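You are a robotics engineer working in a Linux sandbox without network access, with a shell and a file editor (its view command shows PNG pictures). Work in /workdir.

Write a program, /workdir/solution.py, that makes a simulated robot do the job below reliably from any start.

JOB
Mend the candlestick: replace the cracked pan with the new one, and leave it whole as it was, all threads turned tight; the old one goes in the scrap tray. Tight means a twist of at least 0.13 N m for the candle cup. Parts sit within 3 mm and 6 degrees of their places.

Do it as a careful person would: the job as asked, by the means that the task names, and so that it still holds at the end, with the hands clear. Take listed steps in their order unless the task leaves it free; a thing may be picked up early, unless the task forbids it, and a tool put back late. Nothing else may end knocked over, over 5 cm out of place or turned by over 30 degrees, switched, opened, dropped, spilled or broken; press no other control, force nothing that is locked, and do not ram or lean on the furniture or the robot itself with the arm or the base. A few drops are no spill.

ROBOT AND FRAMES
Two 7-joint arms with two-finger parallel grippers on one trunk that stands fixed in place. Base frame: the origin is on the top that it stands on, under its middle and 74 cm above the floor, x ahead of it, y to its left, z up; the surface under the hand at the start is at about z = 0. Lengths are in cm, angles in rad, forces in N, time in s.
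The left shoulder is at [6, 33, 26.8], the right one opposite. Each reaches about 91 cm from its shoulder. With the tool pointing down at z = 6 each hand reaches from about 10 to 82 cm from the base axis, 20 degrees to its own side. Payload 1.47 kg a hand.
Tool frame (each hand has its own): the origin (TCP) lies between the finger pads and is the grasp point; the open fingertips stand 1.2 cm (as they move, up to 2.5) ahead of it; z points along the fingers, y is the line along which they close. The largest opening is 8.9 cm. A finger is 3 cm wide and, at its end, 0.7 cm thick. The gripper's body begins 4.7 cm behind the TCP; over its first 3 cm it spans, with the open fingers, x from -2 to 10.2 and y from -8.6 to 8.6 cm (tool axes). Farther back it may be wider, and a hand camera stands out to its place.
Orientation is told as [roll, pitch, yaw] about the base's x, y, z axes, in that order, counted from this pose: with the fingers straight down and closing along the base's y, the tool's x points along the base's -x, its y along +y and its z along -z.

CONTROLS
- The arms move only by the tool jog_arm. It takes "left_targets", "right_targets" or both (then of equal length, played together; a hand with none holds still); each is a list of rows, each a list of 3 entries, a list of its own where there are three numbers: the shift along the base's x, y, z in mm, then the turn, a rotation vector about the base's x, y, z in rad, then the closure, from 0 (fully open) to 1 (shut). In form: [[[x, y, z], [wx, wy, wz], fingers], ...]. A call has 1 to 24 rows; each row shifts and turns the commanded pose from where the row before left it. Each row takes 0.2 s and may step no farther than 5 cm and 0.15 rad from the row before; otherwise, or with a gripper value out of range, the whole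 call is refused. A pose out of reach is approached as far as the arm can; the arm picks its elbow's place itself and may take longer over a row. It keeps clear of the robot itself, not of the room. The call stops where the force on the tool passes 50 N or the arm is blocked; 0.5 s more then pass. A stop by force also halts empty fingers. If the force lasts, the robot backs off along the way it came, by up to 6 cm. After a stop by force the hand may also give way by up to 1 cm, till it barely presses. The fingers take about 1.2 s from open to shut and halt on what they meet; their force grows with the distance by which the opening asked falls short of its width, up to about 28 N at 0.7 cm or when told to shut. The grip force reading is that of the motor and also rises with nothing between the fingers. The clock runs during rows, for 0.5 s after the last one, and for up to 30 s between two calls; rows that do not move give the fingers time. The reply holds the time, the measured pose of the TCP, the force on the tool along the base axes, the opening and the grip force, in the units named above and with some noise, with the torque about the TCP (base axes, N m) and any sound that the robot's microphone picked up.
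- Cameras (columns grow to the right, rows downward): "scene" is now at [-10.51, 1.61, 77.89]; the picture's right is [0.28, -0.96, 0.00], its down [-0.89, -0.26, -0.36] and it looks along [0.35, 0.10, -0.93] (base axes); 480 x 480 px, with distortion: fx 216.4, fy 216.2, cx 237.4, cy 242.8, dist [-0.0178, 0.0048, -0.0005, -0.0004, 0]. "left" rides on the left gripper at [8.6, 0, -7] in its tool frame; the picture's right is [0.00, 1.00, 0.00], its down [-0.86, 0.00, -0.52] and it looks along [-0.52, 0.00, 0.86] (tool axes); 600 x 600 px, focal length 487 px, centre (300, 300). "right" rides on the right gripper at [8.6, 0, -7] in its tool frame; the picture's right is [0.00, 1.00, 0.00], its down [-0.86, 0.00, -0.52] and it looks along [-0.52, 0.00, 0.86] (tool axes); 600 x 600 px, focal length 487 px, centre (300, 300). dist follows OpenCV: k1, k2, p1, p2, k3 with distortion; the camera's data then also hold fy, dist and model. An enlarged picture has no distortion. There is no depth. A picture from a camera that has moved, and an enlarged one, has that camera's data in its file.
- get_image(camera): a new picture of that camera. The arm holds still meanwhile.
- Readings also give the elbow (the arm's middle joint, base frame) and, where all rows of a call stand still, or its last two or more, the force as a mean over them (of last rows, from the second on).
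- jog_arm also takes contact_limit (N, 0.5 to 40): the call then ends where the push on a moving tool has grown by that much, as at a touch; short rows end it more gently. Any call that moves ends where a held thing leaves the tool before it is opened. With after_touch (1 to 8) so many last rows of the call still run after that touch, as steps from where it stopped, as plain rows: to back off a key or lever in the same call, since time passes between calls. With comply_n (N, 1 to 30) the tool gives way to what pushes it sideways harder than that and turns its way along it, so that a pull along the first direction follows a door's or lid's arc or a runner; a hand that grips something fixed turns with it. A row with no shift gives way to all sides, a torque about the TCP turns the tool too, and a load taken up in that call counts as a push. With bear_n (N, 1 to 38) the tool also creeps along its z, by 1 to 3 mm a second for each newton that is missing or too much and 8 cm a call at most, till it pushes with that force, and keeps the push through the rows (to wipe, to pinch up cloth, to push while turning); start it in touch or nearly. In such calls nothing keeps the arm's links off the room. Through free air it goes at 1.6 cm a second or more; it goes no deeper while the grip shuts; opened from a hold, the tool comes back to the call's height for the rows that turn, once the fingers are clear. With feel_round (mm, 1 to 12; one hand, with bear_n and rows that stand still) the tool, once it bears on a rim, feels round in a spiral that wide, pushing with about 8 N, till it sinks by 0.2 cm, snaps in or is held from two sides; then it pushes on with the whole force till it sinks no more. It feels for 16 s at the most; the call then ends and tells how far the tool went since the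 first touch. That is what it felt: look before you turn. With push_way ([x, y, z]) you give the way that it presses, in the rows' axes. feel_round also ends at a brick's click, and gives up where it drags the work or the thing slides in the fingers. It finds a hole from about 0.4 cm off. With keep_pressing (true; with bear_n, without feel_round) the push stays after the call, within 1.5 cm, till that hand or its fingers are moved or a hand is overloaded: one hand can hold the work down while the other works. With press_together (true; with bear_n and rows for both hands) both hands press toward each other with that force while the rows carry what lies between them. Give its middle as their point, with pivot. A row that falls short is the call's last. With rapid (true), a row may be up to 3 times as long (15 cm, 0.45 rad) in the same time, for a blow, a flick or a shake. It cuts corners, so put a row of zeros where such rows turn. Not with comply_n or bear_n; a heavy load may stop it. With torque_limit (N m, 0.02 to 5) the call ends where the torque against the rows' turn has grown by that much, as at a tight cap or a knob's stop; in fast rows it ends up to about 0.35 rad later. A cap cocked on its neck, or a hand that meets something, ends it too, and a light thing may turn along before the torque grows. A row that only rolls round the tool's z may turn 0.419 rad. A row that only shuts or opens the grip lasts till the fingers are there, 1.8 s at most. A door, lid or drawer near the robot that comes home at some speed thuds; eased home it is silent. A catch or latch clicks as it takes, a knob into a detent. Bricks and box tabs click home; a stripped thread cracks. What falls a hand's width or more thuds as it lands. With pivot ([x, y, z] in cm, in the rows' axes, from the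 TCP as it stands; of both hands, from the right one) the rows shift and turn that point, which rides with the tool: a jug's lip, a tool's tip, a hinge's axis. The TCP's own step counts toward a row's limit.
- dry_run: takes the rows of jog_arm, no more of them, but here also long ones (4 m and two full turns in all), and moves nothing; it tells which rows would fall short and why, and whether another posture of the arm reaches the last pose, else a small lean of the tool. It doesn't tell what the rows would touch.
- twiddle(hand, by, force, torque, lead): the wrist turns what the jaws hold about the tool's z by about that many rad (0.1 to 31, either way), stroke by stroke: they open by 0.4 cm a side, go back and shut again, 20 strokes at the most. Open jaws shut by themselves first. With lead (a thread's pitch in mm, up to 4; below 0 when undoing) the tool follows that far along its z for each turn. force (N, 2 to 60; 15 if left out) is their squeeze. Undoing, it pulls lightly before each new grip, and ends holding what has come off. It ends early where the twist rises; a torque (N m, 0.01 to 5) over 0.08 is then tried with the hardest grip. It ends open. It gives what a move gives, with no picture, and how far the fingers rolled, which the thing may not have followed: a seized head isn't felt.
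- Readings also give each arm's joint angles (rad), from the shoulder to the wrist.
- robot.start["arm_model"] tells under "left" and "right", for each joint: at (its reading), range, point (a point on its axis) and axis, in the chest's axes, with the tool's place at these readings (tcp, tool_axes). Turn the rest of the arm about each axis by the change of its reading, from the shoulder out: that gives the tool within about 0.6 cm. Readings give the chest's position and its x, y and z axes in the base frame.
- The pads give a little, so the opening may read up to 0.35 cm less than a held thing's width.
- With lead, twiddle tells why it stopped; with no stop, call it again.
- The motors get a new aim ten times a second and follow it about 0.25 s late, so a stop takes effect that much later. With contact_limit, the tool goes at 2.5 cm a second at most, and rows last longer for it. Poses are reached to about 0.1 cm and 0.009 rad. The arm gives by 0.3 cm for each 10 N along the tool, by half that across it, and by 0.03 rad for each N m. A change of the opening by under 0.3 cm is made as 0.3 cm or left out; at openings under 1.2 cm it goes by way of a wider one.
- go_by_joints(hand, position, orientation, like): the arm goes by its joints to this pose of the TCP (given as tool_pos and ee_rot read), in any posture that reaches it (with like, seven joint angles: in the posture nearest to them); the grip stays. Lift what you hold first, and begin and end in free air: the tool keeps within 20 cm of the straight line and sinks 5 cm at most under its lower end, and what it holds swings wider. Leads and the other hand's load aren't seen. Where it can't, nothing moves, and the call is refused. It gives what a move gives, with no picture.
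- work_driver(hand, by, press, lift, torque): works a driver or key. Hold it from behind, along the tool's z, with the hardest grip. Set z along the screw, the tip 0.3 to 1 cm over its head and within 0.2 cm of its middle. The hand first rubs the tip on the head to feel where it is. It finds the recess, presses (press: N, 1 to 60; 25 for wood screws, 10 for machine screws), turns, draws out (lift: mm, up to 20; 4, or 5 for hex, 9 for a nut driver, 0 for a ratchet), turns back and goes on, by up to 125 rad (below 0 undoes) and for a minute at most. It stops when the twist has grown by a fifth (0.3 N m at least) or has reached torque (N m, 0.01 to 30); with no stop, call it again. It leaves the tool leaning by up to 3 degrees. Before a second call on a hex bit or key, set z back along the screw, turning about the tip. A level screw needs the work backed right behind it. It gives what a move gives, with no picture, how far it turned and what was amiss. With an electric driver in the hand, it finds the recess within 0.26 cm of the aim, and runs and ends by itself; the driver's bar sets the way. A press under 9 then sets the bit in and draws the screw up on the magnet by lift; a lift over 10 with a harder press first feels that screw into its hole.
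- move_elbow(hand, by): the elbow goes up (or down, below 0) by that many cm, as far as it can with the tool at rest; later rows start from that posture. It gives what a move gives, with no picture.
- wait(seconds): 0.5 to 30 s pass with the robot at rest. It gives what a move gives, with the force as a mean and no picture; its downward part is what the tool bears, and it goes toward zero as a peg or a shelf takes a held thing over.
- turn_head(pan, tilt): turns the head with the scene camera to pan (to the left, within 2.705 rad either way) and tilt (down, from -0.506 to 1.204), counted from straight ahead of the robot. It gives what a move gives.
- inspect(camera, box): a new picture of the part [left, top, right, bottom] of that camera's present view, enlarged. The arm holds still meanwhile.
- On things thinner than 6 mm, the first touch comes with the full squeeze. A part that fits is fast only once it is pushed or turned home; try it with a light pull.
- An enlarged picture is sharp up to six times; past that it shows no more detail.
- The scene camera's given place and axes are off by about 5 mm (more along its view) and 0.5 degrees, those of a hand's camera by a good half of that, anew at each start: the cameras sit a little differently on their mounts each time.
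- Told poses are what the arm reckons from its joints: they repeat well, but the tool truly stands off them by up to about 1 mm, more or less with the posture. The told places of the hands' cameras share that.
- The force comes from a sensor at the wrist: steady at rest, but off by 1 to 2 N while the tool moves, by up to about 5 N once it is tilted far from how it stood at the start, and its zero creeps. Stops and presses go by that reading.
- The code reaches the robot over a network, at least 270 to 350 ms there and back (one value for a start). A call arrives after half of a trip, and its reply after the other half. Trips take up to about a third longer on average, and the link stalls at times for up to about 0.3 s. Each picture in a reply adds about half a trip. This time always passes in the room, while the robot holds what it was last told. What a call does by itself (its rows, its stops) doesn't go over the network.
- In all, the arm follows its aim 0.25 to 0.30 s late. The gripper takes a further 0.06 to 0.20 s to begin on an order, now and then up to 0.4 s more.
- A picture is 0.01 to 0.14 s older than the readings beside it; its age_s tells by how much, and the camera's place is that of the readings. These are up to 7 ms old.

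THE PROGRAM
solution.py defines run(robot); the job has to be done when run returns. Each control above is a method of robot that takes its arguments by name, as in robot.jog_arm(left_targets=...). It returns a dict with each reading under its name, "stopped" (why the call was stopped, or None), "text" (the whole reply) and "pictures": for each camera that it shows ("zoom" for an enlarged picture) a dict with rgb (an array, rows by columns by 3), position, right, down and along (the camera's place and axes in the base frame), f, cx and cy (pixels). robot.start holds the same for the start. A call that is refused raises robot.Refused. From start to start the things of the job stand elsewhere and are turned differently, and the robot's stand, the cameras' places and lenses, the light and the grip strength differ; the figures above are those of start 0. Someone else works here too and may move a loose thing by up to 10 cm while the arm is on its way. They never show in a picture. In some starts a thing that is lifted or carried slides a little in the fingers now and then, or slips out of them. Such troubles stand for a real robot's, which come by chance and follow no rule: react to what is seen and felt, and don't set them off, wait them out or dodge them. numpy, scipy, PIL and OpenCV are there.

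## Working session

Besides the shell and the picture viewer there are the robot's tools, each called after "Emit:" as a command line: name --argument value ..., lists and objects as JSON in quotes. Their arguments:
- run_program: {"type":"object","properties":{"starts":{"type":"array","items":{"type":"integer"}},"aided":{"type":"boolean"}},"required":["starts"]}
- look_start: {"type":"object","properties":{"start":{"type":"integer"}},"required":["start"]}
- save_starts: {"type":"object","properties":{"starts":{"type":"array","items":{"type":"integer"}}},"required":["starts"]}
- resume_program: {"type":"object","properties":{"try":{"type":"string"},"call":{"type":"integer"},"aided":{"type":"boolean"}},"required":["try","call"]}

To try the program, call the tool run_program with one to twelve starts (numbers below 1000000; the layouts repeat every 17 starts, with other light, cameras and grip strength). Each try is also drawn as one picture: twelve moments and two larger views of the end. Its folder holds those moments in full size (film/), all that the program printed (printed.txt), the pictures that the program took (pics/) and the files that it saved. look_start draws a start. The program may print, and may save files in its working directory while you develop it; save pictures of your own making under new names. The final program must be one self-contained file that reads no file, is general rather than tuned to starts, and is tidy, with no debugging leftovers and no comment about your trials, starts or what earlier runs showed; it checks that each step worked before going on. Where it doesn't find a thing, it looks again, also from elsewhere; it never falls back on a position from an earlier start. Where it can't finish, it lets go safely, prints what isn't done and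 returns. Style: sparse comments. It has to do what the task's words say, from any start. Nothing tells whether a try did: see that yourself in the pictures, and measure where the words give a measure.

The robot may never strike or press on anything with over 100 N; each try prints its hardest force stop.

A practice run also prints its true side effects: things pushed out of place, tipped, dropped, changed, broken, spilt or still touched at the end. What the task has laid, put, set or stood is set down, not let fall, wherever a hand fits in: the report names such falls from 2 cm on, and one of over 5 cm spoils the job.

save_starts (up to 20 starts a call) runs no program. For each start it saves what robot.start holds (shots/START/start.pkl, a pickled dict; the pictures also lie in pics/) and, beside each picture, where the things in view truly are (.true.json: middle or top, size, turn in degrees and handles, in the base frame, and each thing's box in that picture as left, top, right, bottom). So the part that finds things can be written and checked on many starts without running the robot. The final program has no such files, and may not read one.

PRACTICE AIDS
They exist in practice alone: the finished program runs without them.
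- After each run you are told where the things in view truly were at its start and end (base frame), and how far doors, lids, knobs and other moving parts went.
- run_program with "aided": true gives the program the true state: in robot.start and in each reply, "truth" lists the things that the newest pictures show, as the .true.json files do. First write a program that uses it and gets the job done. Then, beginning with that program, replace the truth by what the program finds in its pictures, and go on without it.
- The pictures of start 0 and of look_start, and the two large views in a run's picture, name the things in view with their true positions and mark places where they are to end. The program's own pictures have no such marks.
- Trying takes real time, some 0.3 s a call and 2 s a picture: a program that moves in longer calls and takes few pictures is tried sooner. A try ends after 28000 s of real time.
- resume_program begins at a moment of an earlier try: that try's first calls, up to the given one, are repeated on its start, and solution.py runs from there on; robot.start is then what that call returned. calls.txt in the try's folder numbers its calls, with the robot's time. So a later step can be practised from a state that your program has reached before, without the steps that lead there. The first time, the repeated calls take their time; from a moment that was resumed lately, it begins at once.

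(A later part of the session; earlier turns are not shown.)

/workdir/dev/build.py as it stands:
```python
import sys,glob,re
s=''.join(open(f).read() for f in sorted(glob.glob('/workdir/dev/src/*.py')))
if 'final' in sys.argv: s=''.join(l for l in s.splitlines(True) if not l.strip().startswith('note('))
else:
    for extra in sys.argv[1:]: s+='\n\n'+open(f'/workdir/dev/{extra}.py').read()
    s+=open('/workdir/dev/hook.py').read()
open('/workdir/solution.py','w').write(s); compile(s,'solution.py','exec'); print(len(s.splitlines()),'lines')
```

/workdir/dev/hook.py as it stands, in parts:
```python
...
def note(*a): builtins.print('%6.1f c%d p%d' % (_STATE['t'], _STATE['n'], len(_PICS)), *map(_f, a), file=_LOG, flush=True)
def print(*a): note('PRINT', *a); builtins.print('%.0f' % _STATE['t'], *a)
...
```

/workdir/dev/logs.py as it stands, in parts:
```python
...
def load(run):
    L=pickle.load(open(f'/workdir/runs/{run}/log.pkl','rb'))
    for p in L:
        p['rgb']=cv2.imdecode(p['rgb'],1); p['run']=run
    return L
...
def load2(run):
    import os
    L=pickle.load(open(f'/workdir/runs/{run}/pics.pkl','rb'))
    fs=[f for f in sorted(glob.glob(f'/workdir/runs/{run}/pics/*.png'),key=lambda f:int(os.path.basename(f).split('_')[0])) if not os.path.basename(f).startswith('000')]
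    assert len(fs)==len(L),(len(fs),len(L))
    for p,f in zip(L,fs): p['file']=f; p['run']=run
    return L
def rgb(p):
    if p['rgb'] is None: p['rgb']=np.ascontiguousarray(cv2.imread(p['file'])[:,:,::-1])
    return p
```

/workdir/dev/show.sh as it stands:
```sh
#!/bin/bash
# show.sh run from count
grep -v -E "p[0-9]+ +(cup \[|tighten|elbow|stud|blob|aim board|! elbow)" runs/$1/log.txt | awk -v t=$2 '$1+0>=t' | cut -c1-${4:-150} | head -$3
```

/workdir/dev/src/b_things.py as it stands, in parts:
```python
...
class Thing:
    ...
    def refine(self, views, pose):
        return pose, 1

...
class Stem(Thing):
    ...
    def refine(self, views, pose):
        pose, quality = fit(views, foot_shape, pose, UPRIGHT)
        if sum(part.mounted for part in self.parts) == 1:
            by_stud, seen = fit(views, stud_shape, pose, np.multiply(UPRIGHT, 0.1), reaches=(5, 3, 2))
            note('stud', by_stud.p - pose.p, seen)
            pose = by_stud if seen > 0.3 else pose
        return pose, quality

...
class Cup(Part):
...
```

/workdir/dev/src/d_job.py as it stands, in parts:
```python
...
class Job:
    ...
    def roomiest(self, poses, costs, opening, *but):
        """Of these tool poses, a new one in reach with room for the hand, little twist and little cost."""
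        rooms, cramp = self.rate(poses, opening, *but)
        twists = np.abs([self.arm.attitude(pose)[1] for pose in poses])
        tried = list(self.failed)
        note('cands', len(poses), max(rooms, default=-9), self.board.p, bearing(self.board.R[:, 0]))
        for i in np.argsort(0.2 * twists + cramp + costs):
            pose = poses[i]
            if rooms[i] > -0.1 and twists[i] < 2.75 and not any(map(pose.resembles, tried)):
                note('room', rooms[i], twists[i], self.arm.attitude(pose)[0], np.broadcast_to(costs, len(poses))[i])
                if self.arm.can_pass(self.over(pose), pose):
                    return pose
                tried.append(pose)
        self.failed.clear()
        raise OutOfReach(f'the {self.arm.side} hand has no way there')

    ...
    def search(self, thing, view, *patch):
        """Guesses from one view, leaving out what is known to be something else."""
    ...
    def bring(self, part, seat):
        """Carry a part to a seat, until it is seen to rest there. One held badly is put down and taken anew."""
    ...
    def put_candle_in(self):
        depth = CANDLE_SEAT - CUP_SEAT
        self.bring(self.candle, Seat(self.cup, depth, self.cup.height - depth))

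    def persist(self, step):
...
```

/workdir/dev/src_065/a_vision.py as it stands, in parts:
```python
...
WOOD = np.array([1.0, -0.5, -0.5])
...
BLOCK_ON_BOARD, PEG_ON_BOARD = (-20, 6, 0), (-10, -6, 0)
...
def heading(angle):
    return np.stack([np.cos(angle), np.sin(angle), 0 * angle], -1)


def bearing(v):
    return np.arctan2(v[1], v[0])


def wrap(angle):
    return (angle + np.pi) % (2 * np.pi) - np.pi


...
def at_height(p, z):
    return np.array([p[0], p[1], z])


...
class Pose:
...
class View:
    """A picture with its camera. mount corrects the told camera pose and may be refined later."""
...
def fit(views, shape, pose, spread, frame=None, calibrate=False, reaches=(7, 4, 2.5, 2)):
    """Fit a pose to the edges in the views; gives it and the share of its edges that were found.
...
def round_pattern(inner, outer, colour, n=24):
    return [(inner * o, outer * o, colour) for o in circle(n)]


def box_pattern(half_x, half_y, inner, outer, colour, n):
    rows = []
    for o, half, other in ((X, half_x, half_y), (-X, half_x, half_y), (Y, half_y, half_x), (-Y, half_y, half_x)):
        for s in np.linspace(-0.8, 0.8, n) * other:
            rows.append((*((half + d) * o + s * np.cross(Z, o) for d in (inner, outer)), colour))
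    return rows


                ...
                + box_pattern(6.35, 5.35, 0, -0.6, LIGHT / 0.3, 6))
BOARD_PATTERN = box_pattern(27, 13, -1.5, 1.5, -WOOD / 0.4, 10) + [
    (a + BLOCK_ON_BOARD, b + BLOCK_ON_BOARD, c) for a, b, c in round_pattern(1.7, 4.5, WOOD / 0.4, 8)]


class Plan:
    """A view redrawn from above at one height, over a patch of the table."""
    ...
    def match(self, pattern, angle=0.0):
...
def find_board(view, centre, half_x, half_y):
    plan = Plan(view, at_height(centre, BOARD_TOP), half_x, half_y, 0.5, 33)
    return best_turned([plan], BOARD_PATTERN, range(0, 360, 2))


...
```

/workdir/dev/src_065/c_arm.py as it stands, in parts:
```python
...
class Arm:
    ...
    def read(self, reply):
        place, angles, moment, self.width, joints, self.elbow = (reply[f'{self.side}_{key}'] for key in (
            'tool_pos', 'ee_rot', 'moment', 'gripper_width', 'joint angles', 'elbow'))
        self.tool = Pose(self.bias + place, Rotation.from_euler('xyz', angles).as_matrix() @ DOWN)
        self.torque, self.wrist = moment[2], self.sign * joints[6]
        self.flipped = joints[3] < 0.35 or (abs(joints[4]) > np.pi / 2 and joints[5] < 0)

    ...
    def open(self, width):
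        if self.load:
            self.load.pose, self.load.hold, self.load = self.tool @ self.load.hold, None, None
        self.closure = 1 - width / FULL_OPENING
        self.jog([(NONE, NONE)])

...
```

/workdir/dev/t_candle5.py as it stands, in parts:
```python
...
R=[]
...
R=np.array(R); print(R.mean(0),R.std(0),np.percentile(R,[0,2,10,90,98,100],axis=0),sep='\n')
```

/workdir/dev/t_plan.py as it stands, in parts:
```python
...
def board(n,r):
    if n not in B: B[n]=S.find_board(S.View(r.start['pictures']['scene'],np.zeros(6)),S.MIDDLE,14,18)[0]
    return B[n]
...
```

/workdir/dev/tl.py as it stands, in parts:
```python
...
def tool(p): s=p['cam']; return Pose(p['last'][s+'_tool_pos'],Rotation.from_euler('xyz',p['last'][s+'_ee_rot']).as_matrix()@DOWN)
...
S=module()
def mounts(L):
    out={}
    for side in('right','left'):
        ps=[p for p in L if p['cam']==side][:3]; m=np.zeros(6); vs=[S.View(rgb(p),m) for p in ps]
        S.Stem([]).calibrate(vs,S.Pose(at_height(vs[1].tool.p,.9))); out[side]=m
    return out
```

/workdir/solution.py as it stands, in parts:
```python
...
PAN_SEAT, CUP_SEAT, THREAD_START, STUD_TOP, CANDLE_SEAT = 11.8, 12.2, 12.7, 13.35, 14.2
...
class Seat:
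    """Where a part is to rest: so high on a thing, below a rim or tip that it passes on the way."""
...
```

```bash
cd /workdir && cat > dev/t_board.py <<'E'
import sys,json; sys.path[:0]=['dev']
from tl import *
from multiprocessing import Pool
np.set_printoptions(suppress=True,precision=2,linewidth=200)
base=list(S.BOARD_PATTERN)
V={'old':base,'fine':base+S.box_pattern(27,13,-0.6,0.6,-S.WOOD/0.4,10)}
def one(r):
    L=pickle.load(open(r,'rb')); d=r[:-8]
    T=[p['T'].get('candlestick project board') for p in L if p['T'].get('candlestick project board')]
    z=[p for p in L if p['cam']=='zoom']; f=sorted(glob.glob(d+'pics/*zoom.png'))
    if not T or not z or not f: return None
    p=dict(z[0],file=f[0],rgb=None); v=S.View(rgb(p),np.zeros(6)); o=[]
    for k,pat in V.items():
        S.BOARD_PATTERN=pat; po,sc=S.find_board(v,S.MIDDLE,14,18)
        o.append([*(po.p-T[0]['centre'])[:2],np.degrees(S.wrap(S.bearing(po.R[:,0])-np.radians(T[0]['yaw']))),sc])
    return o
rs=[r for r in sorted(glob.glob('runs/0[3-7]*/pics.pkl'))]
A=np.array([a for a in Pool(2).map(one,rs) if a]); print(len(A))
for i,k in enumerate(V): print(k,'mean',A[:,i].mean(0),'sd',A[:,i].std(0),'min',A[:,i].min(0),'max',A[:,i].max(0))
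E
export OMP_NUM_THREADS=1 OPENBLAS_NUM_THREADS=1; time python dev/t_board.py; grep -h "examine candle cup" runs/0{32,39,40,50,54,56}*/log.txt | awk '{gsub(/[\[\]]/," "); if ($9>12 && $10<3) print $11}' | sort -n | awk '{a[NR]=$1} END {print NR, a[1],a[2],a[3],a[4],a[5],a[int(NR/10)],a[int(NR/2)]}'
```

```text
11
old mean [ 0.8   0.78 -0.09  0.83] sd [1.12 0.66 0.9  0.02] min [-0.7 -0.2 -1.   0.8] max [2.3  1.7  1.   0.85]
fine mean [0.35 0.51 0.09 0.79] sd [0.76 0.63 0.9  0.02] min [-0.7  -0.7  -1.    0.76] max [1.3  1.2  1.   0.82]
133 0.517 0.520 0.522 0.539 0.541 0.562 0.659
real	0m7.610s
user	0m10.856s
sys	0m0.213s
```

```bash
cd /workdir && cat > dev/t_board.py <<'E'
import sys,json,re; sys.path[:0]=['dev']
from tl import *
from multiprocessing import Pool
np.set_printoptions(suppress=True,precision=2,linewidth=200)
blk=[(a+S.BLOCK_ON_BOARD,b+S.BLOCK_ON_BOARD,c) for a,b,c in S.round_pattern(1.7,4.5,S.WOOD/0.4,8)]
blk2=[(a+S.BLOCK_ON_BOARD,b+S.BLOCK_ON_BOARD,c) for a,b,c in S.round_pattern(1.7,4.5,S.WOOD/0.4,16)]
bx=lambda d,n:S.box_pattern(27,13,-d,d,-S.WOOD/0.4,n)
V={'old':bx(1.5,10)+blk,'fine':bx(1.5,10)+bx(.6,10)+blk2,'only.8':bx(.8,10)+blk}
def one(r):
    L=pickle.load(open(r,'rb')); d=r[:-8]
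    m=re.findall(r'examine wooden block \[(.*?)\]',open(d+'log.txt').read())
    z=[p for p in L if p['cam']=='zoom']; f=sorted(glob.glob(d+'pics/*zoom.png'))
    if not m or not z or not f: return None
    b=np.array(m[0].split(),float)
    p=dict(z[0],file=f[0],rgb=None); v=S.View(rgb(p),np.zeros(6)); o=[]
    for k,pat in V.items():
        S.BOARD_PATTERN=pat; po,sc=S.find_board(v,S.MIDDLE,14,18)
        plan=S.Plan(v,at_height(po.p,.9),1,1,.5,33); flip=plan.match(pat,S.bearing(po.R[:,0])+np.pi).max()
        o.append([*(po(S.BLOCK_ON_BOARD)-b)[:2],sc,sc-flip])
    return o
rs=[r for r in sorted(glob.glob('runs/0[3-7]*/pics.pkl'))]
A=np.array([a for a in Pool(2).map(one,rs) if a]); print(len(A))
for i,k in enumerate(V): print(k,'mean',A[:,i].mean(0),'sd',A[:,i].std(0),'min',A[:,i].min(0),'max',A[:,i].max(0))
E
export OMP_NUM_THREADS=1 OPENBLAS_NUM_THREADS=1; time python dev/t_board.py
```

```text
91
old mean [0.51 0.27 0.82 0.14] sd [0.71 0.8  0.04 0.01] min [-0.73 -1.4   0.63  0.08] max [2.64 1.89 0.86 0.15]
fine mean [0.18 0.02 0.78 0.14] sd [0.61 0.68 0.04 0.01] min [-1.07 -1.36  0.62  0.07] max [1.67 1.39 0.84 0.15]
only.8 mean [0.16 0.08 0.8  0.14] sd [0.74 0.66 0.04 0.01] min [-1.07 -1.19  0.63  0.08] max [2.17 1.39 0.85 0.15]
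real	1m2.311s
user	1m56.280s
sys	0m0.470s
```

```bash
cd /workdir && python - <<'E'
def sub(f, a, b):
    s = open(f).read(); assert s.count(a) == 1, (f, a, s.count(a)); open(f, 'w').write(s.replace(a, b))
sub('dev/src/a_vision.py', '''BOARD_PATTERN = box_pattern(27, 13, -1.5, 1.5, -WOOD / 0.4, 10) + [
    (a + BLOCK_ON_BOARD, b + BLOCK_ON_BOARD, c) for a, b, c in round_pattern(1.7, 4.5, WOOD / 0.4, 8)]
''', '''BOARD_PATTERN = [row for gap in (0.6, 1.5) for row in box_pattern(27, 13, -gap, gap, -WOOD / 0.4, 10)] + [
    (a + BLOCK_ON_BOARD, b + BLOCK_ON_BOARD, c) for a, b, c in round_pattern(1.7, 4.5, WOOD / 0.4, 16)]
''')
sub('dev/src/d_job.py', "        note('cands', len(poses), max(rooms, default=-9), self.board.p, bearing(self.board.R[:, 0]))\n", '')
open('dev/x_miss.py','w').write('''# Development only: spoils the first aims at a rim, to practise the retries.
_set_down, _NUDGES, _RNG = Job.set_down, list(NUDGES), []
def set_down(self, seat, tilt=0.0):
    global NUDGES
    if not _RNG: _RNG.append(np.random.default_rng(int(abs(sum(self.robot.start['pictures']['scene']['position'])) * 1e4)))
    NUDGES = [r * heading(np.float64(_RNG[0].uniform(0, 6.28))) for r in (0.5, _RNG[0].uniform(0.15, 0.35))] * bool(seat.rim) + _NUDGES
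    note('MISS', NUDGES[0], NUDGES[1])
    return _set_down(self, seat, tilt)
Job.set_down = set_down
''')
E
python dev/build.py x_miss
```

```text
1511 lines
```

Emit:
run_program --starts '[225,214,230,231,232,233]'

```text
start 225: the program ran to its end; ended at 777 s after 481 calls; force stops 0; side effects: none; picture: runs/073_start225/film.png
truly, at the start (base frame, cm): candlestick stem middle [37.6, 1.2, 7.6], turned -128.0 degrees; new pan middle [21.3, 11.2, 1.6], turned 78.0 degrees; red candle middle [37.6, 1.2, 21.0], turned -128.0 degrees; candle cup middle [37.6, 1.2, 15.3], turned -128.0 degrees; cracked pan middle [37.6, 1.2, 13.4], turned -128.0 degrees; scrap tray top [27.9, -16.1, 1.3], turned -89.0 degrees; scrap tray middle [27.9, -16.1, 2.2], turned -89.0 degrees; candlestick leaflet middle [57.9, -2.3, 13.3], turned -90.0 degrees; candlestick project board middle [31.7, 2.0, 1.5], turned -89.0 degrees
truly, at the end (base frame, cm): candlestick stem middle [37.6, 1.2, 7.6], turned -128.0 degrees; new pan middle [37.7, 1.1, 13.4], turned 53.0 degrees; red candle middle [37.7, 1.2, 21.0], turned -126.0 degrees; candle cup middle [37.6, 1.2, 15.3], turned 154.0 degrees; cracked pan middle [27.8, -16.1, 2.0], turned -114.0 degrees; scrap tray top [28.0, -16.1, 1.3], turned -89.0 degrees; candlestick leaflet middle [57.9, -2.3, 13.3], turned -90.0 degrees; candlestick project board middle [31.7, 2.0, 1.5], turned -89.0 degrees; scrap tray middle [28.0, -16.1, 2.2], turned -89.0 degrees
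777 The candlestick is mended.

start 214: the program ran to its end; ended at 848 s after 542 calls; force stops 0; side effects: none; picture: runs/073_start214/film.png
truly, at the start (base frame, cm): candlestick stem middle [33.8, 6.1, 7.6], turned -47.0 degrees; new pan middle [18.7, 1.6, 1.5], turned -37.0 degrees; red candle middle [33.8, 6.1, 21.0], turned -47.0 degrees; candle cup middle [33.8, 6.1, 15.3], turned -47.0 degrees; cracked pan middle [33.8, 6.1, 13.4], turned -47.0 degrees; scrap tray top [27.1, -15.5, 1.3], turned -93.0 degrees; scrap tray middle [27.1, -15.5, 2.2], turned -93.0 degrees; candlestick project board middle [32.0, 2.3, 1.5], turned -93.0 degrees; candlestick leaflet middle [58.7, 13.2, 13.3], turned -87.0 degrees
truly, at the end (base frame, cm): candlestick stem middle [33.8, 6.0, 7.6], turned -48.0 degrees; new pan middle [33.8, 6.0, 13.4], turned -121.0 degrees; red candle middle [33.8, 6.1, 21.0], turned -46.0 degrees; candle cup middle [33.8, 6.0, 15.3], turned 50.0 degrees; cracked pan middle [27.1, -15.5, 2.0], turned -35.0 degrees; scrap tray top [27.1, -15.5, 1.3], turned -93.0 degrees; candlestick project board middle [32.0, 2.3, 1.5], turned -93.0 degrees; candlestick leaflet middle [58.7, 13.2, 13.3], turned -87.0 degrees
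790 The candle cup does not take the candle.
848 The candlestick is mended.

start 230: the program ran to its end; ended at 828 s after 499 calls; force stops 0; side effects: none; picture: runs/073_start230/film.png
truly, at the start (base frame, cm): candlestick stem middle [24.3, 2.3, 7.6], turned -81.0 degrees; new pan middle [20.3, 19.0, 1.6], turned 36.0 degrees; red candle middle [24.3, 2.3, 21.0], turned -81.0 degrees; candle cup middle [24.3, 2.3, 15.3], turned -81.0 degrees; cracked pan middle [24.3, 2.3, 13.4], turned -81.0 degrees; scrap tray top [21.3, -20.1, 1.3], turned -92.0 degrees; candlestick leaflet middle [52.2, -2.8, 13.3], turned -91.0 degrees; scrap tray middle [21.3, -20.1, 2.2], turned -92.0 degrees; candlestick project board middle [26.0, -2.3, 1.5], turned -92.0 degrees
truly, at the end (base frame, cm): candlestick stem middle [24.3, 2.4, 7.6], turned -82.0 degrees; new pan middle [24.4, 2.3, 13.4], turned 138.0 degrees; red candle middle [24.3, 2.4, 21.0], turned -81.0 degrees; candle cup middle [24.3, 2.4, 15.3], turned -166.0 degrees; cracked pan middle [21.3, -20.1, 2.0], turned -61.0 degrees; scrap tray top [21.3, -20.1, 1.3], turned -92.0 degrees; candlestick project board middle [26.0, -2.3, 1.5], turned -92.0 degrees; candlestick leaflet middle [52.2, -2.8, 13.3], turned -91.0 degrees
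827 The candlestick is mended.

start 231: the program ran to its end; ended at 830 s after 498 calls; force stops 0; side effects: none; picture: runs/073_start231/film.png
truly, at the start (base frame, cm): candlestick stem middle [33.8, 6.1, 7.6], turned -47.0 degrees; new pan middle [18.7, 1.6, 1.5], turned -37.0 degrees; red candle middle [33.8, 6.1, 21.0], turned -47.0 degrees; candle cup middle [33.8, 6.1, 15.3], turned -47.0 degrees; cracked pan middle [33.8, 6.1, 13.4], turned -47.0 degrees; scrap tray top [27.1, -15.5, 1.3], turned -93.0 degrees; scrap tray middle [27.1, -15.5, 2.2], turned -93.0 degrees; candlestick leaflet middle [58.7, 13.2, 13.3], turned -87.0 degrees; mirror leaflet middle [62.9, 8.0, 81.3], turned -90.0 degrees; candlestick project board middle [32.0, 2.3, 1.5], turned -93.0 degrees
truly, at the end (base frame, cm): candlestick stem middle [33.8, 5.9, 7.6], turned -48.0 degrees; new pan middle [33.8, 5.9, 13.4], turned -150.0 degrees; red candle middle [33.8, 6.0, 21.0], turned -47.0 degrees; candle cup middle [33.8, 5.9, 15.3], turned -125.0 degrees; cracked pan middle [26.8, -15.3, 2.0], turned -35.0 degrees; scrap tray top [27.1, -15.5, 1.3], turned -93.0 degrees; candlestick project board middle [32.0, 2.3, 1.5], turned -93.0 degrees; candlestick leaflet middle [58.7, 13.2, 13.3], turned -87.0 degrees
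830 The candlestick is mended.

start 232: the program ran to its end; ended at 833 s after 502 calls; force stops 0; side effects: none; picture: runs/073_start232/film.png
truly, at the start (base frame, cm): candlestick stem middle [26.7, 1.9, 7.6], turned -116.0 degrees; new pan middle [31.3, 14.1, 1.6], turned 124.0 degrees; red candle middle [26.7, 1.9, 21.0], turned -116.0 degrees; candle cup middle [26.7, 1.9, 15.3], turned -116.0 degrees; cracked pan middle [26.7, 1.9, 13.4], turned -116.0 degrees; scrap tray top [24.8, -19.3, 1.3], turned -96.0 degrees; candlestick project board middle [30.8, -1.8, 1.5], turned -96.0 degrees; candlestick leaflet middle [59.6, -7.5, 13.3], turned -88.0 degrees
truly, at the end (base frame, cm): candlestick stem middle [26.8, 1.9, 7.6], turned -117.0 degrees; new pan middle [26.7, 1.8, 13.4], turned 79.0 degrees; red candle middle [26.8, 1.9, 21.0], turned -71.0 degrees; candle cup middle [26.8, 1.9, 15.3], turned -66.0 degrees; cracked pan middle [24.8, -19.1, 2.0], turned -98.0 degrees; scrap tray top [24.8, -19.3, 1.3], turned -96.0 degrees; candlestick project board middle [30.8, -1.8, 1.5], turned -96.0 degrees; scrap tray middle [24.8, -19.3, 2.2], turned -96.0 degrees
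493 The candle cup has moved.
833 The candlestick is mended.

start 233: the program ran to its end; ended at 764 s after 466 calls; force stops 0; side effects: none; picture: runs/073_start233/film.png
truly, at the start (base frame, cm): candlestick stem middle [24.6, -3.7, 7.6], turned -112.0 degrees; new pan middle [30.5, 20.2, 1.6], turned -150.0 degrees; red candle middle [24.6, -3.7, 21.0], turned -112.0 degrees; candle cup middle [24.6, -3.7, 15.3], turned -112.0 degrees; cracked pan middle [24.6, -3.7, 13.4], turned -112.0 degrees; scrap tray top [24.7, -20.9, 1.3], turned -97.0 degrees; candlestick leaflet middle [60.0, -0.8, 13.3], turned -86.0 degrees; scrap tray middle [24.7, -20.9, 2.2], turned -97.0 degrees
truly, at the end (base frame, cm): candlestick stem middle [24.7, -3.7, 7.6], turned -112.0 degrees; new pan middle [24.7, -3.7, 13.4], turned 139.0 degrees; red candle middle [24.6, -3.7, 21.0], turned -66.0 degrees; candle cup middle [24.7, -3.7, 15.3], turned 167.0 degrees; cracked pan middle [24.8, -20.9, 2.0], turned -84.0 degrees; scrap tray top [24.7, -20.9, 1.3], turned -97.0 degrees; candlestick project board middle [30.8, -3.6, 1.5], turned -97.0 degrees; scrap tray middle [24.7, -20.9, 2.2], turned -97.0 degrees
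764 The candlestick is mended.
```

```bash
cd /workdir && for r in runs/073_*; do echo $r; grep -E "lowered|holds|PRINT" $r/log.txt | python -c "
import sys,re
o=[]
for l in sys.stdin:
    m=re.search(r'lowered (.*) (True|False) (\S+) \[.*\] \S+ (\d) (\S+)',l)
    if m: o.append(('|' if m[4]=='3' else '>')+(m[1][-3:] if m[4]=='3' else '')+' '+m[3][:-1]+('' if m[2]=='True' else 'F')+('' if m[5]=='inf' else '(%s)'%m[5][:-1]))
    elif 'PRINT' in l: o.append(l.split('PRINT')[1].strip())
print(' '.join(o))"; done; grep -h "held candle cup" runs/073_*/log.txt | awk '{gsub(/[\[\]]/," "); print $11,$7,$9,$10}' | sort -n | head -5
```

```text
runs/073_start214
|dle 1.96 > 1.92 |dle 2.12(-0.02) > 2.07(0.02) |dle 0.36(1.89) |cup -0.10 |pan 0.01 |pan 0.19 |pan 1.67 > 1.47 |pan 1.69(-0.08) > 0.10(1.50) |cup 0.67 > 0.66 |cup 0.68(0.03) > 0.67(0.04) |cup 0.06(0.61) |dle 2.31 > 2.31 |dle 2.49(0.04) > 2.48(0.05) |dle 2.63(-0.03) > 2.63(-0.03) The candle cup does not take the candle. |dle 2.80 > 2.80 |dle 2.45 > 2.44 |dle 0.28(2.40) The candlestick is mended.
runs/073_start225
|dle 2.09 > 2.02 |dle 0.38(1.92) |cup -0.12 |pan -0.09 |pan 1.52 > 1.49 |pan 1.49(-0.00) > 1.47(0.01) |pan -0.11(1.58) |cup 0.62 > 0.60 |cup 0.58(0.02) > 0.57(0.03) |cup 0.55(0.01) > -0.09(0.66) |dle 2.18 > 2.17 |dle 2.58(-0.03) > 2.58(-0.03) |dle 0.10(2.40) The candlestick is mended.
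runs/073_start230
|dle 2.00 > 1.93 |dle 2.17(-0.07) > 2.11(-0.01) |dle 0.30(1.93) |cup -0.03 |pan 0.11 |pan 1.61 > 1.61 |pan 1.56(0.04) > 1.56(0.04) |pan -0.00(1.57) |cup 0.69 > 0.69 |cup 0.69(0.01) > 0.68(0.02) |cup -0.03(0.71) |dle 2.38 > 2.38 |dle 2.61(-0.01) > 2.61(-0.01) |dle 0.06(2.44) The candlestick is mended.
runs/073_start231
|dle 1.88 > 1.80 |dle 1.52(0.58) > 0.21(1.89) |cup -0.08 |pan 0.00 |pan 0.17 |pan 1.54 > 1.53 |pan 1.57(-0.03) > -0.03(1.57) |cup 0.69 > 0.69 |cup 0.69(0.00) > 0.68(0.01) |cup -0.05(0.74) |dle 2.49 > 2.48 |dle 2.54(0.00) > 2.54(0.00) |dle 0.17(2.41) The candlestick is mended.
runs/073_start232
|dle 1.99 > 1.96 |dle 0.08(1.93) |cup -0.01 |pan 0.02 |pan 1.65 > 1.65 |pan 1.68(-0.01) > 1.67(-0.00) |pan 0.08(1.60) The candle cup has moved. |cup 0.70 > 0.68 |cup 0.75(-0.03) > 0.75(-0.03) |cup 0.57(0.14) > -0.02(0.74) |dle 2.27 > 2.27 |dle 2.63(-0.05) > 2.62(-0.04) |dle 0.12(2.39) The candlestick is mended.
runs/073_start233
|dle 2.06 > 1.97 |dle 2.33(-0.04) > 2.28(0.01) |dle 0.35(1.84) |cup -0.03 |pan 0.06 |pan 1.67 > 1.64 |pan 1.68(-0.01) > 1.66(0.00) |pan 0.09(1.56) |cup 0.76 > 0.76 |cup 0.63(0.07) > 0.62(0.08) |cup 0.01(0.62) |dle 2.37 > 2.37 |dle 0.00(2.47) The candlestick is mended.
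0.453 0.01 4.03 -0.855
0.460 -0.08 4.17 -0.707
0.480 0. 4.14 -0.465
0.498 -0.01 3.99 -0.298
0.516 0.05 4.04 0.085
```

```bash
cd /workdir && bash dev/show.sh 073_start214 700 48 130; bash dev/show.sh 073_start232 470 8 130
```

```text
 725.8 c444 p137 DONE screw_cup_on
 733.6 c451 p140 examine candle [38.67 22.05  0.89] 0.186 0.650 [-0.07 -0.01 -0.03]
 733.6 c451 p140 holds candle [  5.03  16.01 -14.25] 0.186
 733.6 c451 p140 room 2.514 0.000 [ 0. -0.  0.] 0.171
 742.8 c456 p141 reach candle [ 0.09 -0.02  0.09] 0.734 [ 0.03 -0.06  0.09]
 747.0 c458 p142 reach candle [ 0.13 -0.03  0.03] 0.709 [-0.09 -0.02 -0.04]
 756.9 c464 p143 held candle [-0.03  0.05  8.31] 0.147 0.652 1.960
 756.9 c464 p143 MISS [0.3 0.4 0. ] [ 0.04 -0.15  0.  ]
 756.9 c464 p143 room 5.477 0.001 [-0. -0.  0.] 0
 759.8 c467 p144 held candle [-0.01  0.06  8.33] 0.091 0.682 1.960
 761.5 c469 p145 held candle [0.01 0.06 8.41] 0.007 0.642 1.960
 761.5 c469 p145 aim candle cup [ 0.05  0.08 -0.3 ] 0.400
 767.5 c474 p147 lowered candle True 2.310 [0.33 0.35 2.31] 0.000 3 inf
 769.0 c475 p147 lowered candle True 2.310 [0.33 0.37 2.31] 0.000 5 inf
 771.3 c478 p148 held candle [0.08 0.05 8.18] -0.535 0.674 1.960
 771.3 c478 p148 aim candle cup [-0.17  0.12 -0.6 ] 0.372
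 777.1 c483 p150 lowered candle True 2.490 [-0.   -0.2   2.49] 0.000 3 0.048
 778.6 c484 p150 lowered candle True 2.480 [ 0.03 -0.24  2.48] 0.000 5 0.058
 780.9 c487 p151 held candle [0.04 0.04 8.06] -0.113 0.713 1.960
 780.9 c487 p151 aim candle cup [-0.12  0.06 -1.23] 0.384
 786.6 c492 p153 lowered candle True 2.632 [ 0.09 -0.09  2.63] 0.000 3 -0.034
 788.1 c493 p153 lowered candle True 2.632 [ 0.05 -0.07  2.63] 0.000 5 -0.034
 790.3 c496 p154 held candle [-0.08  0.03  8.12] 1.145 0.703 1.960
 790.3 c496 p154 aim candle cup [ 0.16  0.24 -0.39] 0.125
 790.3 c496 p154 PRINT The candle cup does not take the candle.
 790.3 c496 p154 MISS [-0.01 -0.5   0.  ] [-0.26  0.01  0.  ]
 799.7 c503 p157 examine candle cup [33.71  6.09 12.99] 0.374 0.556 [ 0.3  -0.2  -0.16]
 799.7 c503 p157 room 5.486 0.001 [-0.01 -0.01  0.  ] 0
 804.0 c506 p158 held candle [-0.07  0.03  8.09] 1.112 0.633 1.960
 805.8 c508 p159 held candle [-0.05  0.03  8.08] 1.063 0.742 1.960
 805.8 c508 p159 aim candle cup [-0.05  0.06 -0.23] 0.416
 811.2 c513 p161 lowered candle True 2.803 [ 0.02 -0.49  2.8 ] 0.000 3 inf
 812.7 c514 p161 lowered candle True 2.803 [ 0.02 -0.48  2.8 ] 0.000 5 inf
 815.0 c517 p162 held candle [-0.24  0.02  8.42] 3.177 0.646 1.960
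 815.0 c517 p162 aim candle cup [ 0.01 -0.04 -0.26] 0.453
 820.8 c522 p164 lowered candle True 2.459 [-0.18  0.    2.46] 0.000 3 inf
 822.3 c523 p164 lowered candle True 2.448 [-0.16 -0.03  2.45] 0.000 5 inf
 824.6 c526 p165 held candle [-0.23  0.02  8.19] 3.352 0.640 1.960
 824.6 c526 p165 aim candle cup [ 0.   -0.   -0.26] 0.375
 832.8 c531 p167 lowered candle True 0.280 [ 0.06 -0.02  0.28] 0.000 3 2.402
 845.0 c540 p170 examine candle [33.69  6.13 15.06] 0.026 0.679 [-0.03  0.05 -0.21]
 845.0 c540 p170 holds candle [0.03 0.03 0.07] 0.026
 845.0 c540 p170 DONE put_candle_in
 848.3 c542 p170 PRINT The candlestick is mended.
 848.3 c542 p170 END cpu 23.747
 474.8 c287 p93 examine candlestick [26.85  1.92  0.9 ] 0.000 0.696 [ 0.02 -0.03  0.  ]
 482.1 c293 p96 examine candle cup [37.9  -8.74  0.85] 1.018 0.593 [0.02 0.02 0.03]
 482.1 c293 p96 holds candle cup [ 11.05 -10.66 -12.75] 1.018
 482.1 c293 p96 room 1.996 0.000 [ 0. -0.  0.] 0.221
 493.2 c298 p97 reach candle cup [0. 0. 0.] 0.000 [ 0.01  0.01 -0.06]
 493.2 c298 p97 PRINT The candle cup has moved.
 503.1 c305 p100 examine candlestick [26.83  1.94  0.9 ] 0.000 0.732 [-0.02  0.02 -0.  ]
 510.4 c311 p103 examine candle cup [ 38.71 -11.43   3.46] 85.198 0.198 [ 0.81 -2.69  2.61]
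```

```bash
cd /workdir && cat > dev/t_aim.py <<'E'
import sys,re; sys.path[:0]=['dev']
from tl import *
from multiprocessing import Pool
np.set_printoptions(suppress=True,precision=2,linewidth=200)
def one(r):
    r=r.split('/')[1]
    try: L=load2(r); M=mounts(L)
    except Exception: return []
    out=[]; cup=S.Cup('c'); pose=None
    for line in open(f'runs/{r}/log.txt'):
        m=re.match(r'.* p(\d+) examine candle cup \[(.*?)\]',line)
        if m and float(m[2].split()[2])>12: z=float(m[2].split()[2]); pose=np.array(m[2].split(),float)
        m=re.match(r'.* p(\d+) cup \[(.*?)\]',line)
        if m: dz=float(m[2].split()[2]); z=dz+.9
        m=re.match(r'.* p(\d+) aim candle cup',line)
        if m and pose is not None:
            p=L[int(m[1])-1]; v=S.View(rgb(p),M[p['cam']])
            # reference: the last three-view measurement before or after
            ref=[np.array(x.split(),float) for x in re.findall(r'examine candle \[(.*?)\]',open(f'runs/{r}/log.txt').read())][-1]
            if ref[2]<14: continue
            st=S.Pose([*ref[:2],z]); row=[]
            for po,q in (cup.refine([v],st),S.fit([v],cup.shape,st,S.UPRIGHT),S.fit([v],cup.shape,S.Pose([*ref[:2],13.1]),S.UPRIGHT),S.fit([v],S.foot_shape,S.Pose([*ref[:2],.9]),S.UPRIGHT)):
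                row+=[*((po.p-ref)*[1,1,0]@v.tool.R)[:2],q]
            out.append(row+[z])
    return out
rs=[r for r in sorted(glob.glob('runs/0[3-7]*/pics.pkl')) if r.split('/')[1][:3] in('032','039','040','050','054','056','067','073')]
A=np.array(sum(Pool(2).map(one,rs),[])); print(len(A),'z',np.percentile(A[:,-1],[0,5,50,95,100]))
for i,k in enumerate(('free','fixed z','nominal z','foot')):
    B=A[:,3*i:3*i+3]; print(k,'median',np.median(B,0),'|x| p50/90/98',np.percentile(abs(B[:,0]),[50,90,98]),'|y|',np.percentile(abs(B[:,1]),[50,90,98]),'q',np.percentile(B[:,2],[0,2,10]))
E
export OMP_NUM_THREADS=1 OPENBLAS_NUM_THREADS=1; time python dev/t_aim.py
```

```text
88 z [12.99 13.05 13.13 13.19 13.21]
free median [0.02 0.01 0.5 ] |x| p50/90/98 [0.05 0.1  0.27] |y| [0.03 0.07 0.1 ] q [0.02 0.35 0.42]
fixed z median [0.05 0.04 0.5 ] |x| p50/90/98 [0.05 0.11 0.14] |y| [0.04 0.09 0.11] q [0.04 0.38 0.42]
nominal z median [0.04 0.04 0.51] |x| p50/90/98 [0.05 0.09 0.12] |y| [0.05 0.08 0.11] q [0.04 0.39 0.43]
foot median [0.03 0.02 0.71] |x| p50/90/98 [0.04 0.08 0.13] |y| [0.04 0.07 0.09] q [0.61 0.64 0.67]
real	0m52.878s
user	1m36.108s
sys	0m1.286s
```

```bash
cd /workdir && python - <<'E'
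def sub(f, a, b):
    s = open(f).read(); assert s.count(a) == 1, (f, a, s.count(a)); open(f, 'w').write(s.replace(a, b))
sub('dev/src/d_job.py', '''        depth = CANDLE_SEAT - CUP_SEAT
        self.bring(self.candle, Seat(self.cup, depth, self.cup.height - depth))
''', '''        self.bring(self.candle, Seat(self.stem, CANDLE_SEAT, CUP_SEAT + self.cup.height - CANDLE_SEAT))
''')
E
python dev/build.py final && diff dev/final_065.py solution.py; awk 'length>120' solution.py; python -m pyflakes solution.py 2>&1 | head -3; md5sum solution.py
```

```text
1443 lines
330,331c330,331
< BOARD_PATTERN = box_pattern(27, 13, -1.5, 1.5, -WOOD / 0.4, 10) + [
<     (a + BLOCK_ON_BOARD, b + BLOCK_ON_BOARD, c) for a, b, c in round_pattern(1.7, 4.5, WOOD / 0.4, 8)]
---
> BOARD_PATTERN = [row for gap in (0.6, 1.5) for row in box_pattern(27, 13, -gap, gap, -WOOD / 0.4, 10)] + [
>     (a + BLOCK_ON_BOARD, b + BLOCK_ON_BOARD, c) for a, b, c in round_pattern(1.7, 4.5, WOOD / 0.4, 16)]
543c543
<         self.name = name
---
>         self.name, self.real = name, self
561a562,565
>     def closing_line(self, near):
>         """The line along which the fingers may close on it, near a given one."""
>         return near - (near @ self.pose.axis) * self.pose.axis if self.pose.lean > 0.15 else near
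> 
591,593c595,597
<         """It may have slid between the pads, and turned there."""
<         tool, results = view.tool, []
<         for angle in 0, 0.12, -0.12, 0.25, -0.25:
---
>         """It may sit as it did, or have slid between the pads and turned there."""
>         tool, starts = view.tool, [pose]
>         for angle in np.linspace(-0.28, 0.28, 9):
595,599c599,601
<             start, _ = scan([view], self.shape, turned, 0.6, 1.8, tool.R[:, 0], tool.axis)
<             results.append(fit([view], self.shape, start, self.held_spread, Pose(self.middle(start), tool.R)))
<             if results[0][1] > 0.6:
<                 break
<         return best_of(results)
---
>             starts.append(scan([view], self.shape, turned, 0.6, 1.8, tool.R[:, 0], tool.axis)[0])
>         return best_of(fit([view], self.shape, start, self.held_spread, Pose(self.middle(start), tool.R),
>                            reaches=(14, 10, 7, 4, 2.5, 2)) for start in starts)
634a637,657
> class CupByEnds(Part):
>     """A low upright stand-in for a lying cup that is taken by its two ends."""
> 
>     profile = [(2.2, 3)]
>     grip_height, width, opening, release, tips = 1.5, 4.4, 6.2, 6.2, 2.3
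> 
>     def __init__(self, cup):
>         super().__init__(cup.name)
>         self.real, self.pose = cup, Pose(cup.middle(cup.pose) - self.height / 2 * Z)
> 
>     def closing_line(self, near):
>         return at_height(self.real.pose.axis, 0) * np.copysign(1, near @ self.real.pose.axis)
> 
>     def refine(self, views, pose):
>         seen, quality = self.real.refine(views, self.real.pose)
>         return pose + (self.real.middle(seen) - self.middle(pose)), quality
> 
>     def measure_held(self, view, pose):
>         return pose, 0
> 
> 
1126,1127c1149,1150
<         """The tool pose that takes a part across its axis, with the fingertips clear of the ground."""
<         point, axis = part.pose(height * Z), part.pose.axis
---
>         """The tool pose that takes a part at this height, with the fingertips clear of the ground."""
>         point = part.pose(height * Z)
1129,1131c1152
<         if part.pose.lean > 0.15:
<             across = pose.R[:, 1]
<             pose = pose.turned(swing(across, across - (across @ axis) * axis), point)
---
>         pose = pose.turned(swing(pose.R[:, 1], part.closing_line(pose.R[:, 1])), point)
1147c1168
<         return self.roomiest(poses, costs, part.opening, *(self.stack() if part.mounted else [part]))
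---
>         return self.roomiest(poses, costs, part.opening, *(self.stack() if part.mounted else [part.real]))
1234c1255
<         slack = 0 if seat.rim else part.slack
---
>         slack, refused = 0 if seat.rim else part.slack, np.inf
1244,1250c1265,1272
<             touched = arm.shift((seat.place[2] - 2 - underside(arm.tool)[2]) * Z, 0.2, contact_limit=3)
<             short = underside(arm.tool)[2] - seat.place[2]
<             if touched and seat.fits(short - slack):
<                 arm.open(part.opening if tilt else part.release)
<                 arm.shift(2 * Z, 0.5)
<                 self.rise()
<                 return
---
>             for push in (3, 5) if seat.rim else (3,):
>                 touched = arm.shift((seat.place[2] - 2 - underside(arm.tool)[2]) * Z, 0.2, contact_limit=push)
>                 short = underside(arm.tool)[2] - seat.place[2]
>                 if touched and seat.fits(short - slack) and arm.tool.p[2] < refused - 0.3:
>                     arm.open(part.opening if tilt else part.release)
>                     arm.shift(2 * Z, 0.5)
>                     self.rise()
>                     return
1251a1274,1275
>                 # Once the load has stood on the rim, the hand has to get lower than that.
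>                 refused = arm.tool.p[2] if abs(short - seat.rim) < 0.3 else refused
1264a1289,1298
>     def lies_along_leaflet(self, part):
>         pose = self.board.inverse() @ part.pose
>         return part.middle(pose)[1] > 12 and abs(pose.axis[0]) > 0.8
> 
>     def fish_out_cup(self):
>         ends = CupByEnds(self.cup)
>         self.pick_up(ends)
>         self.put_down()
>         self.cup.pose = self.cup.resting(ends.pose.p, np.pi / 2)
> 
1268c1302,1303
<             if not self.arm.load:
---
>             if self.arm.load is not part:
>                 self.put_down()
1273a1309,1311
>                 if part is self.cup and self.lies_along_leaflet(part):
>                     self.fish_out_cup()
>                     continue
1371,1372c1409
<         depth = CANDLE_SEAT - CUP_SEAT
<         self.bring(self.candle, Seat(self.cup, depth, self.cup.height - depth))
---
>         self.bring(self.candle, Seat(self.stem, CANDLE_SEAT, CUP_SEAT + self.cup.height - CANDLE_SEAT))
python3.13: No module named pyflakes
67987aec75c5ee407dc1c2f6b0d44ec6  solution.py
```

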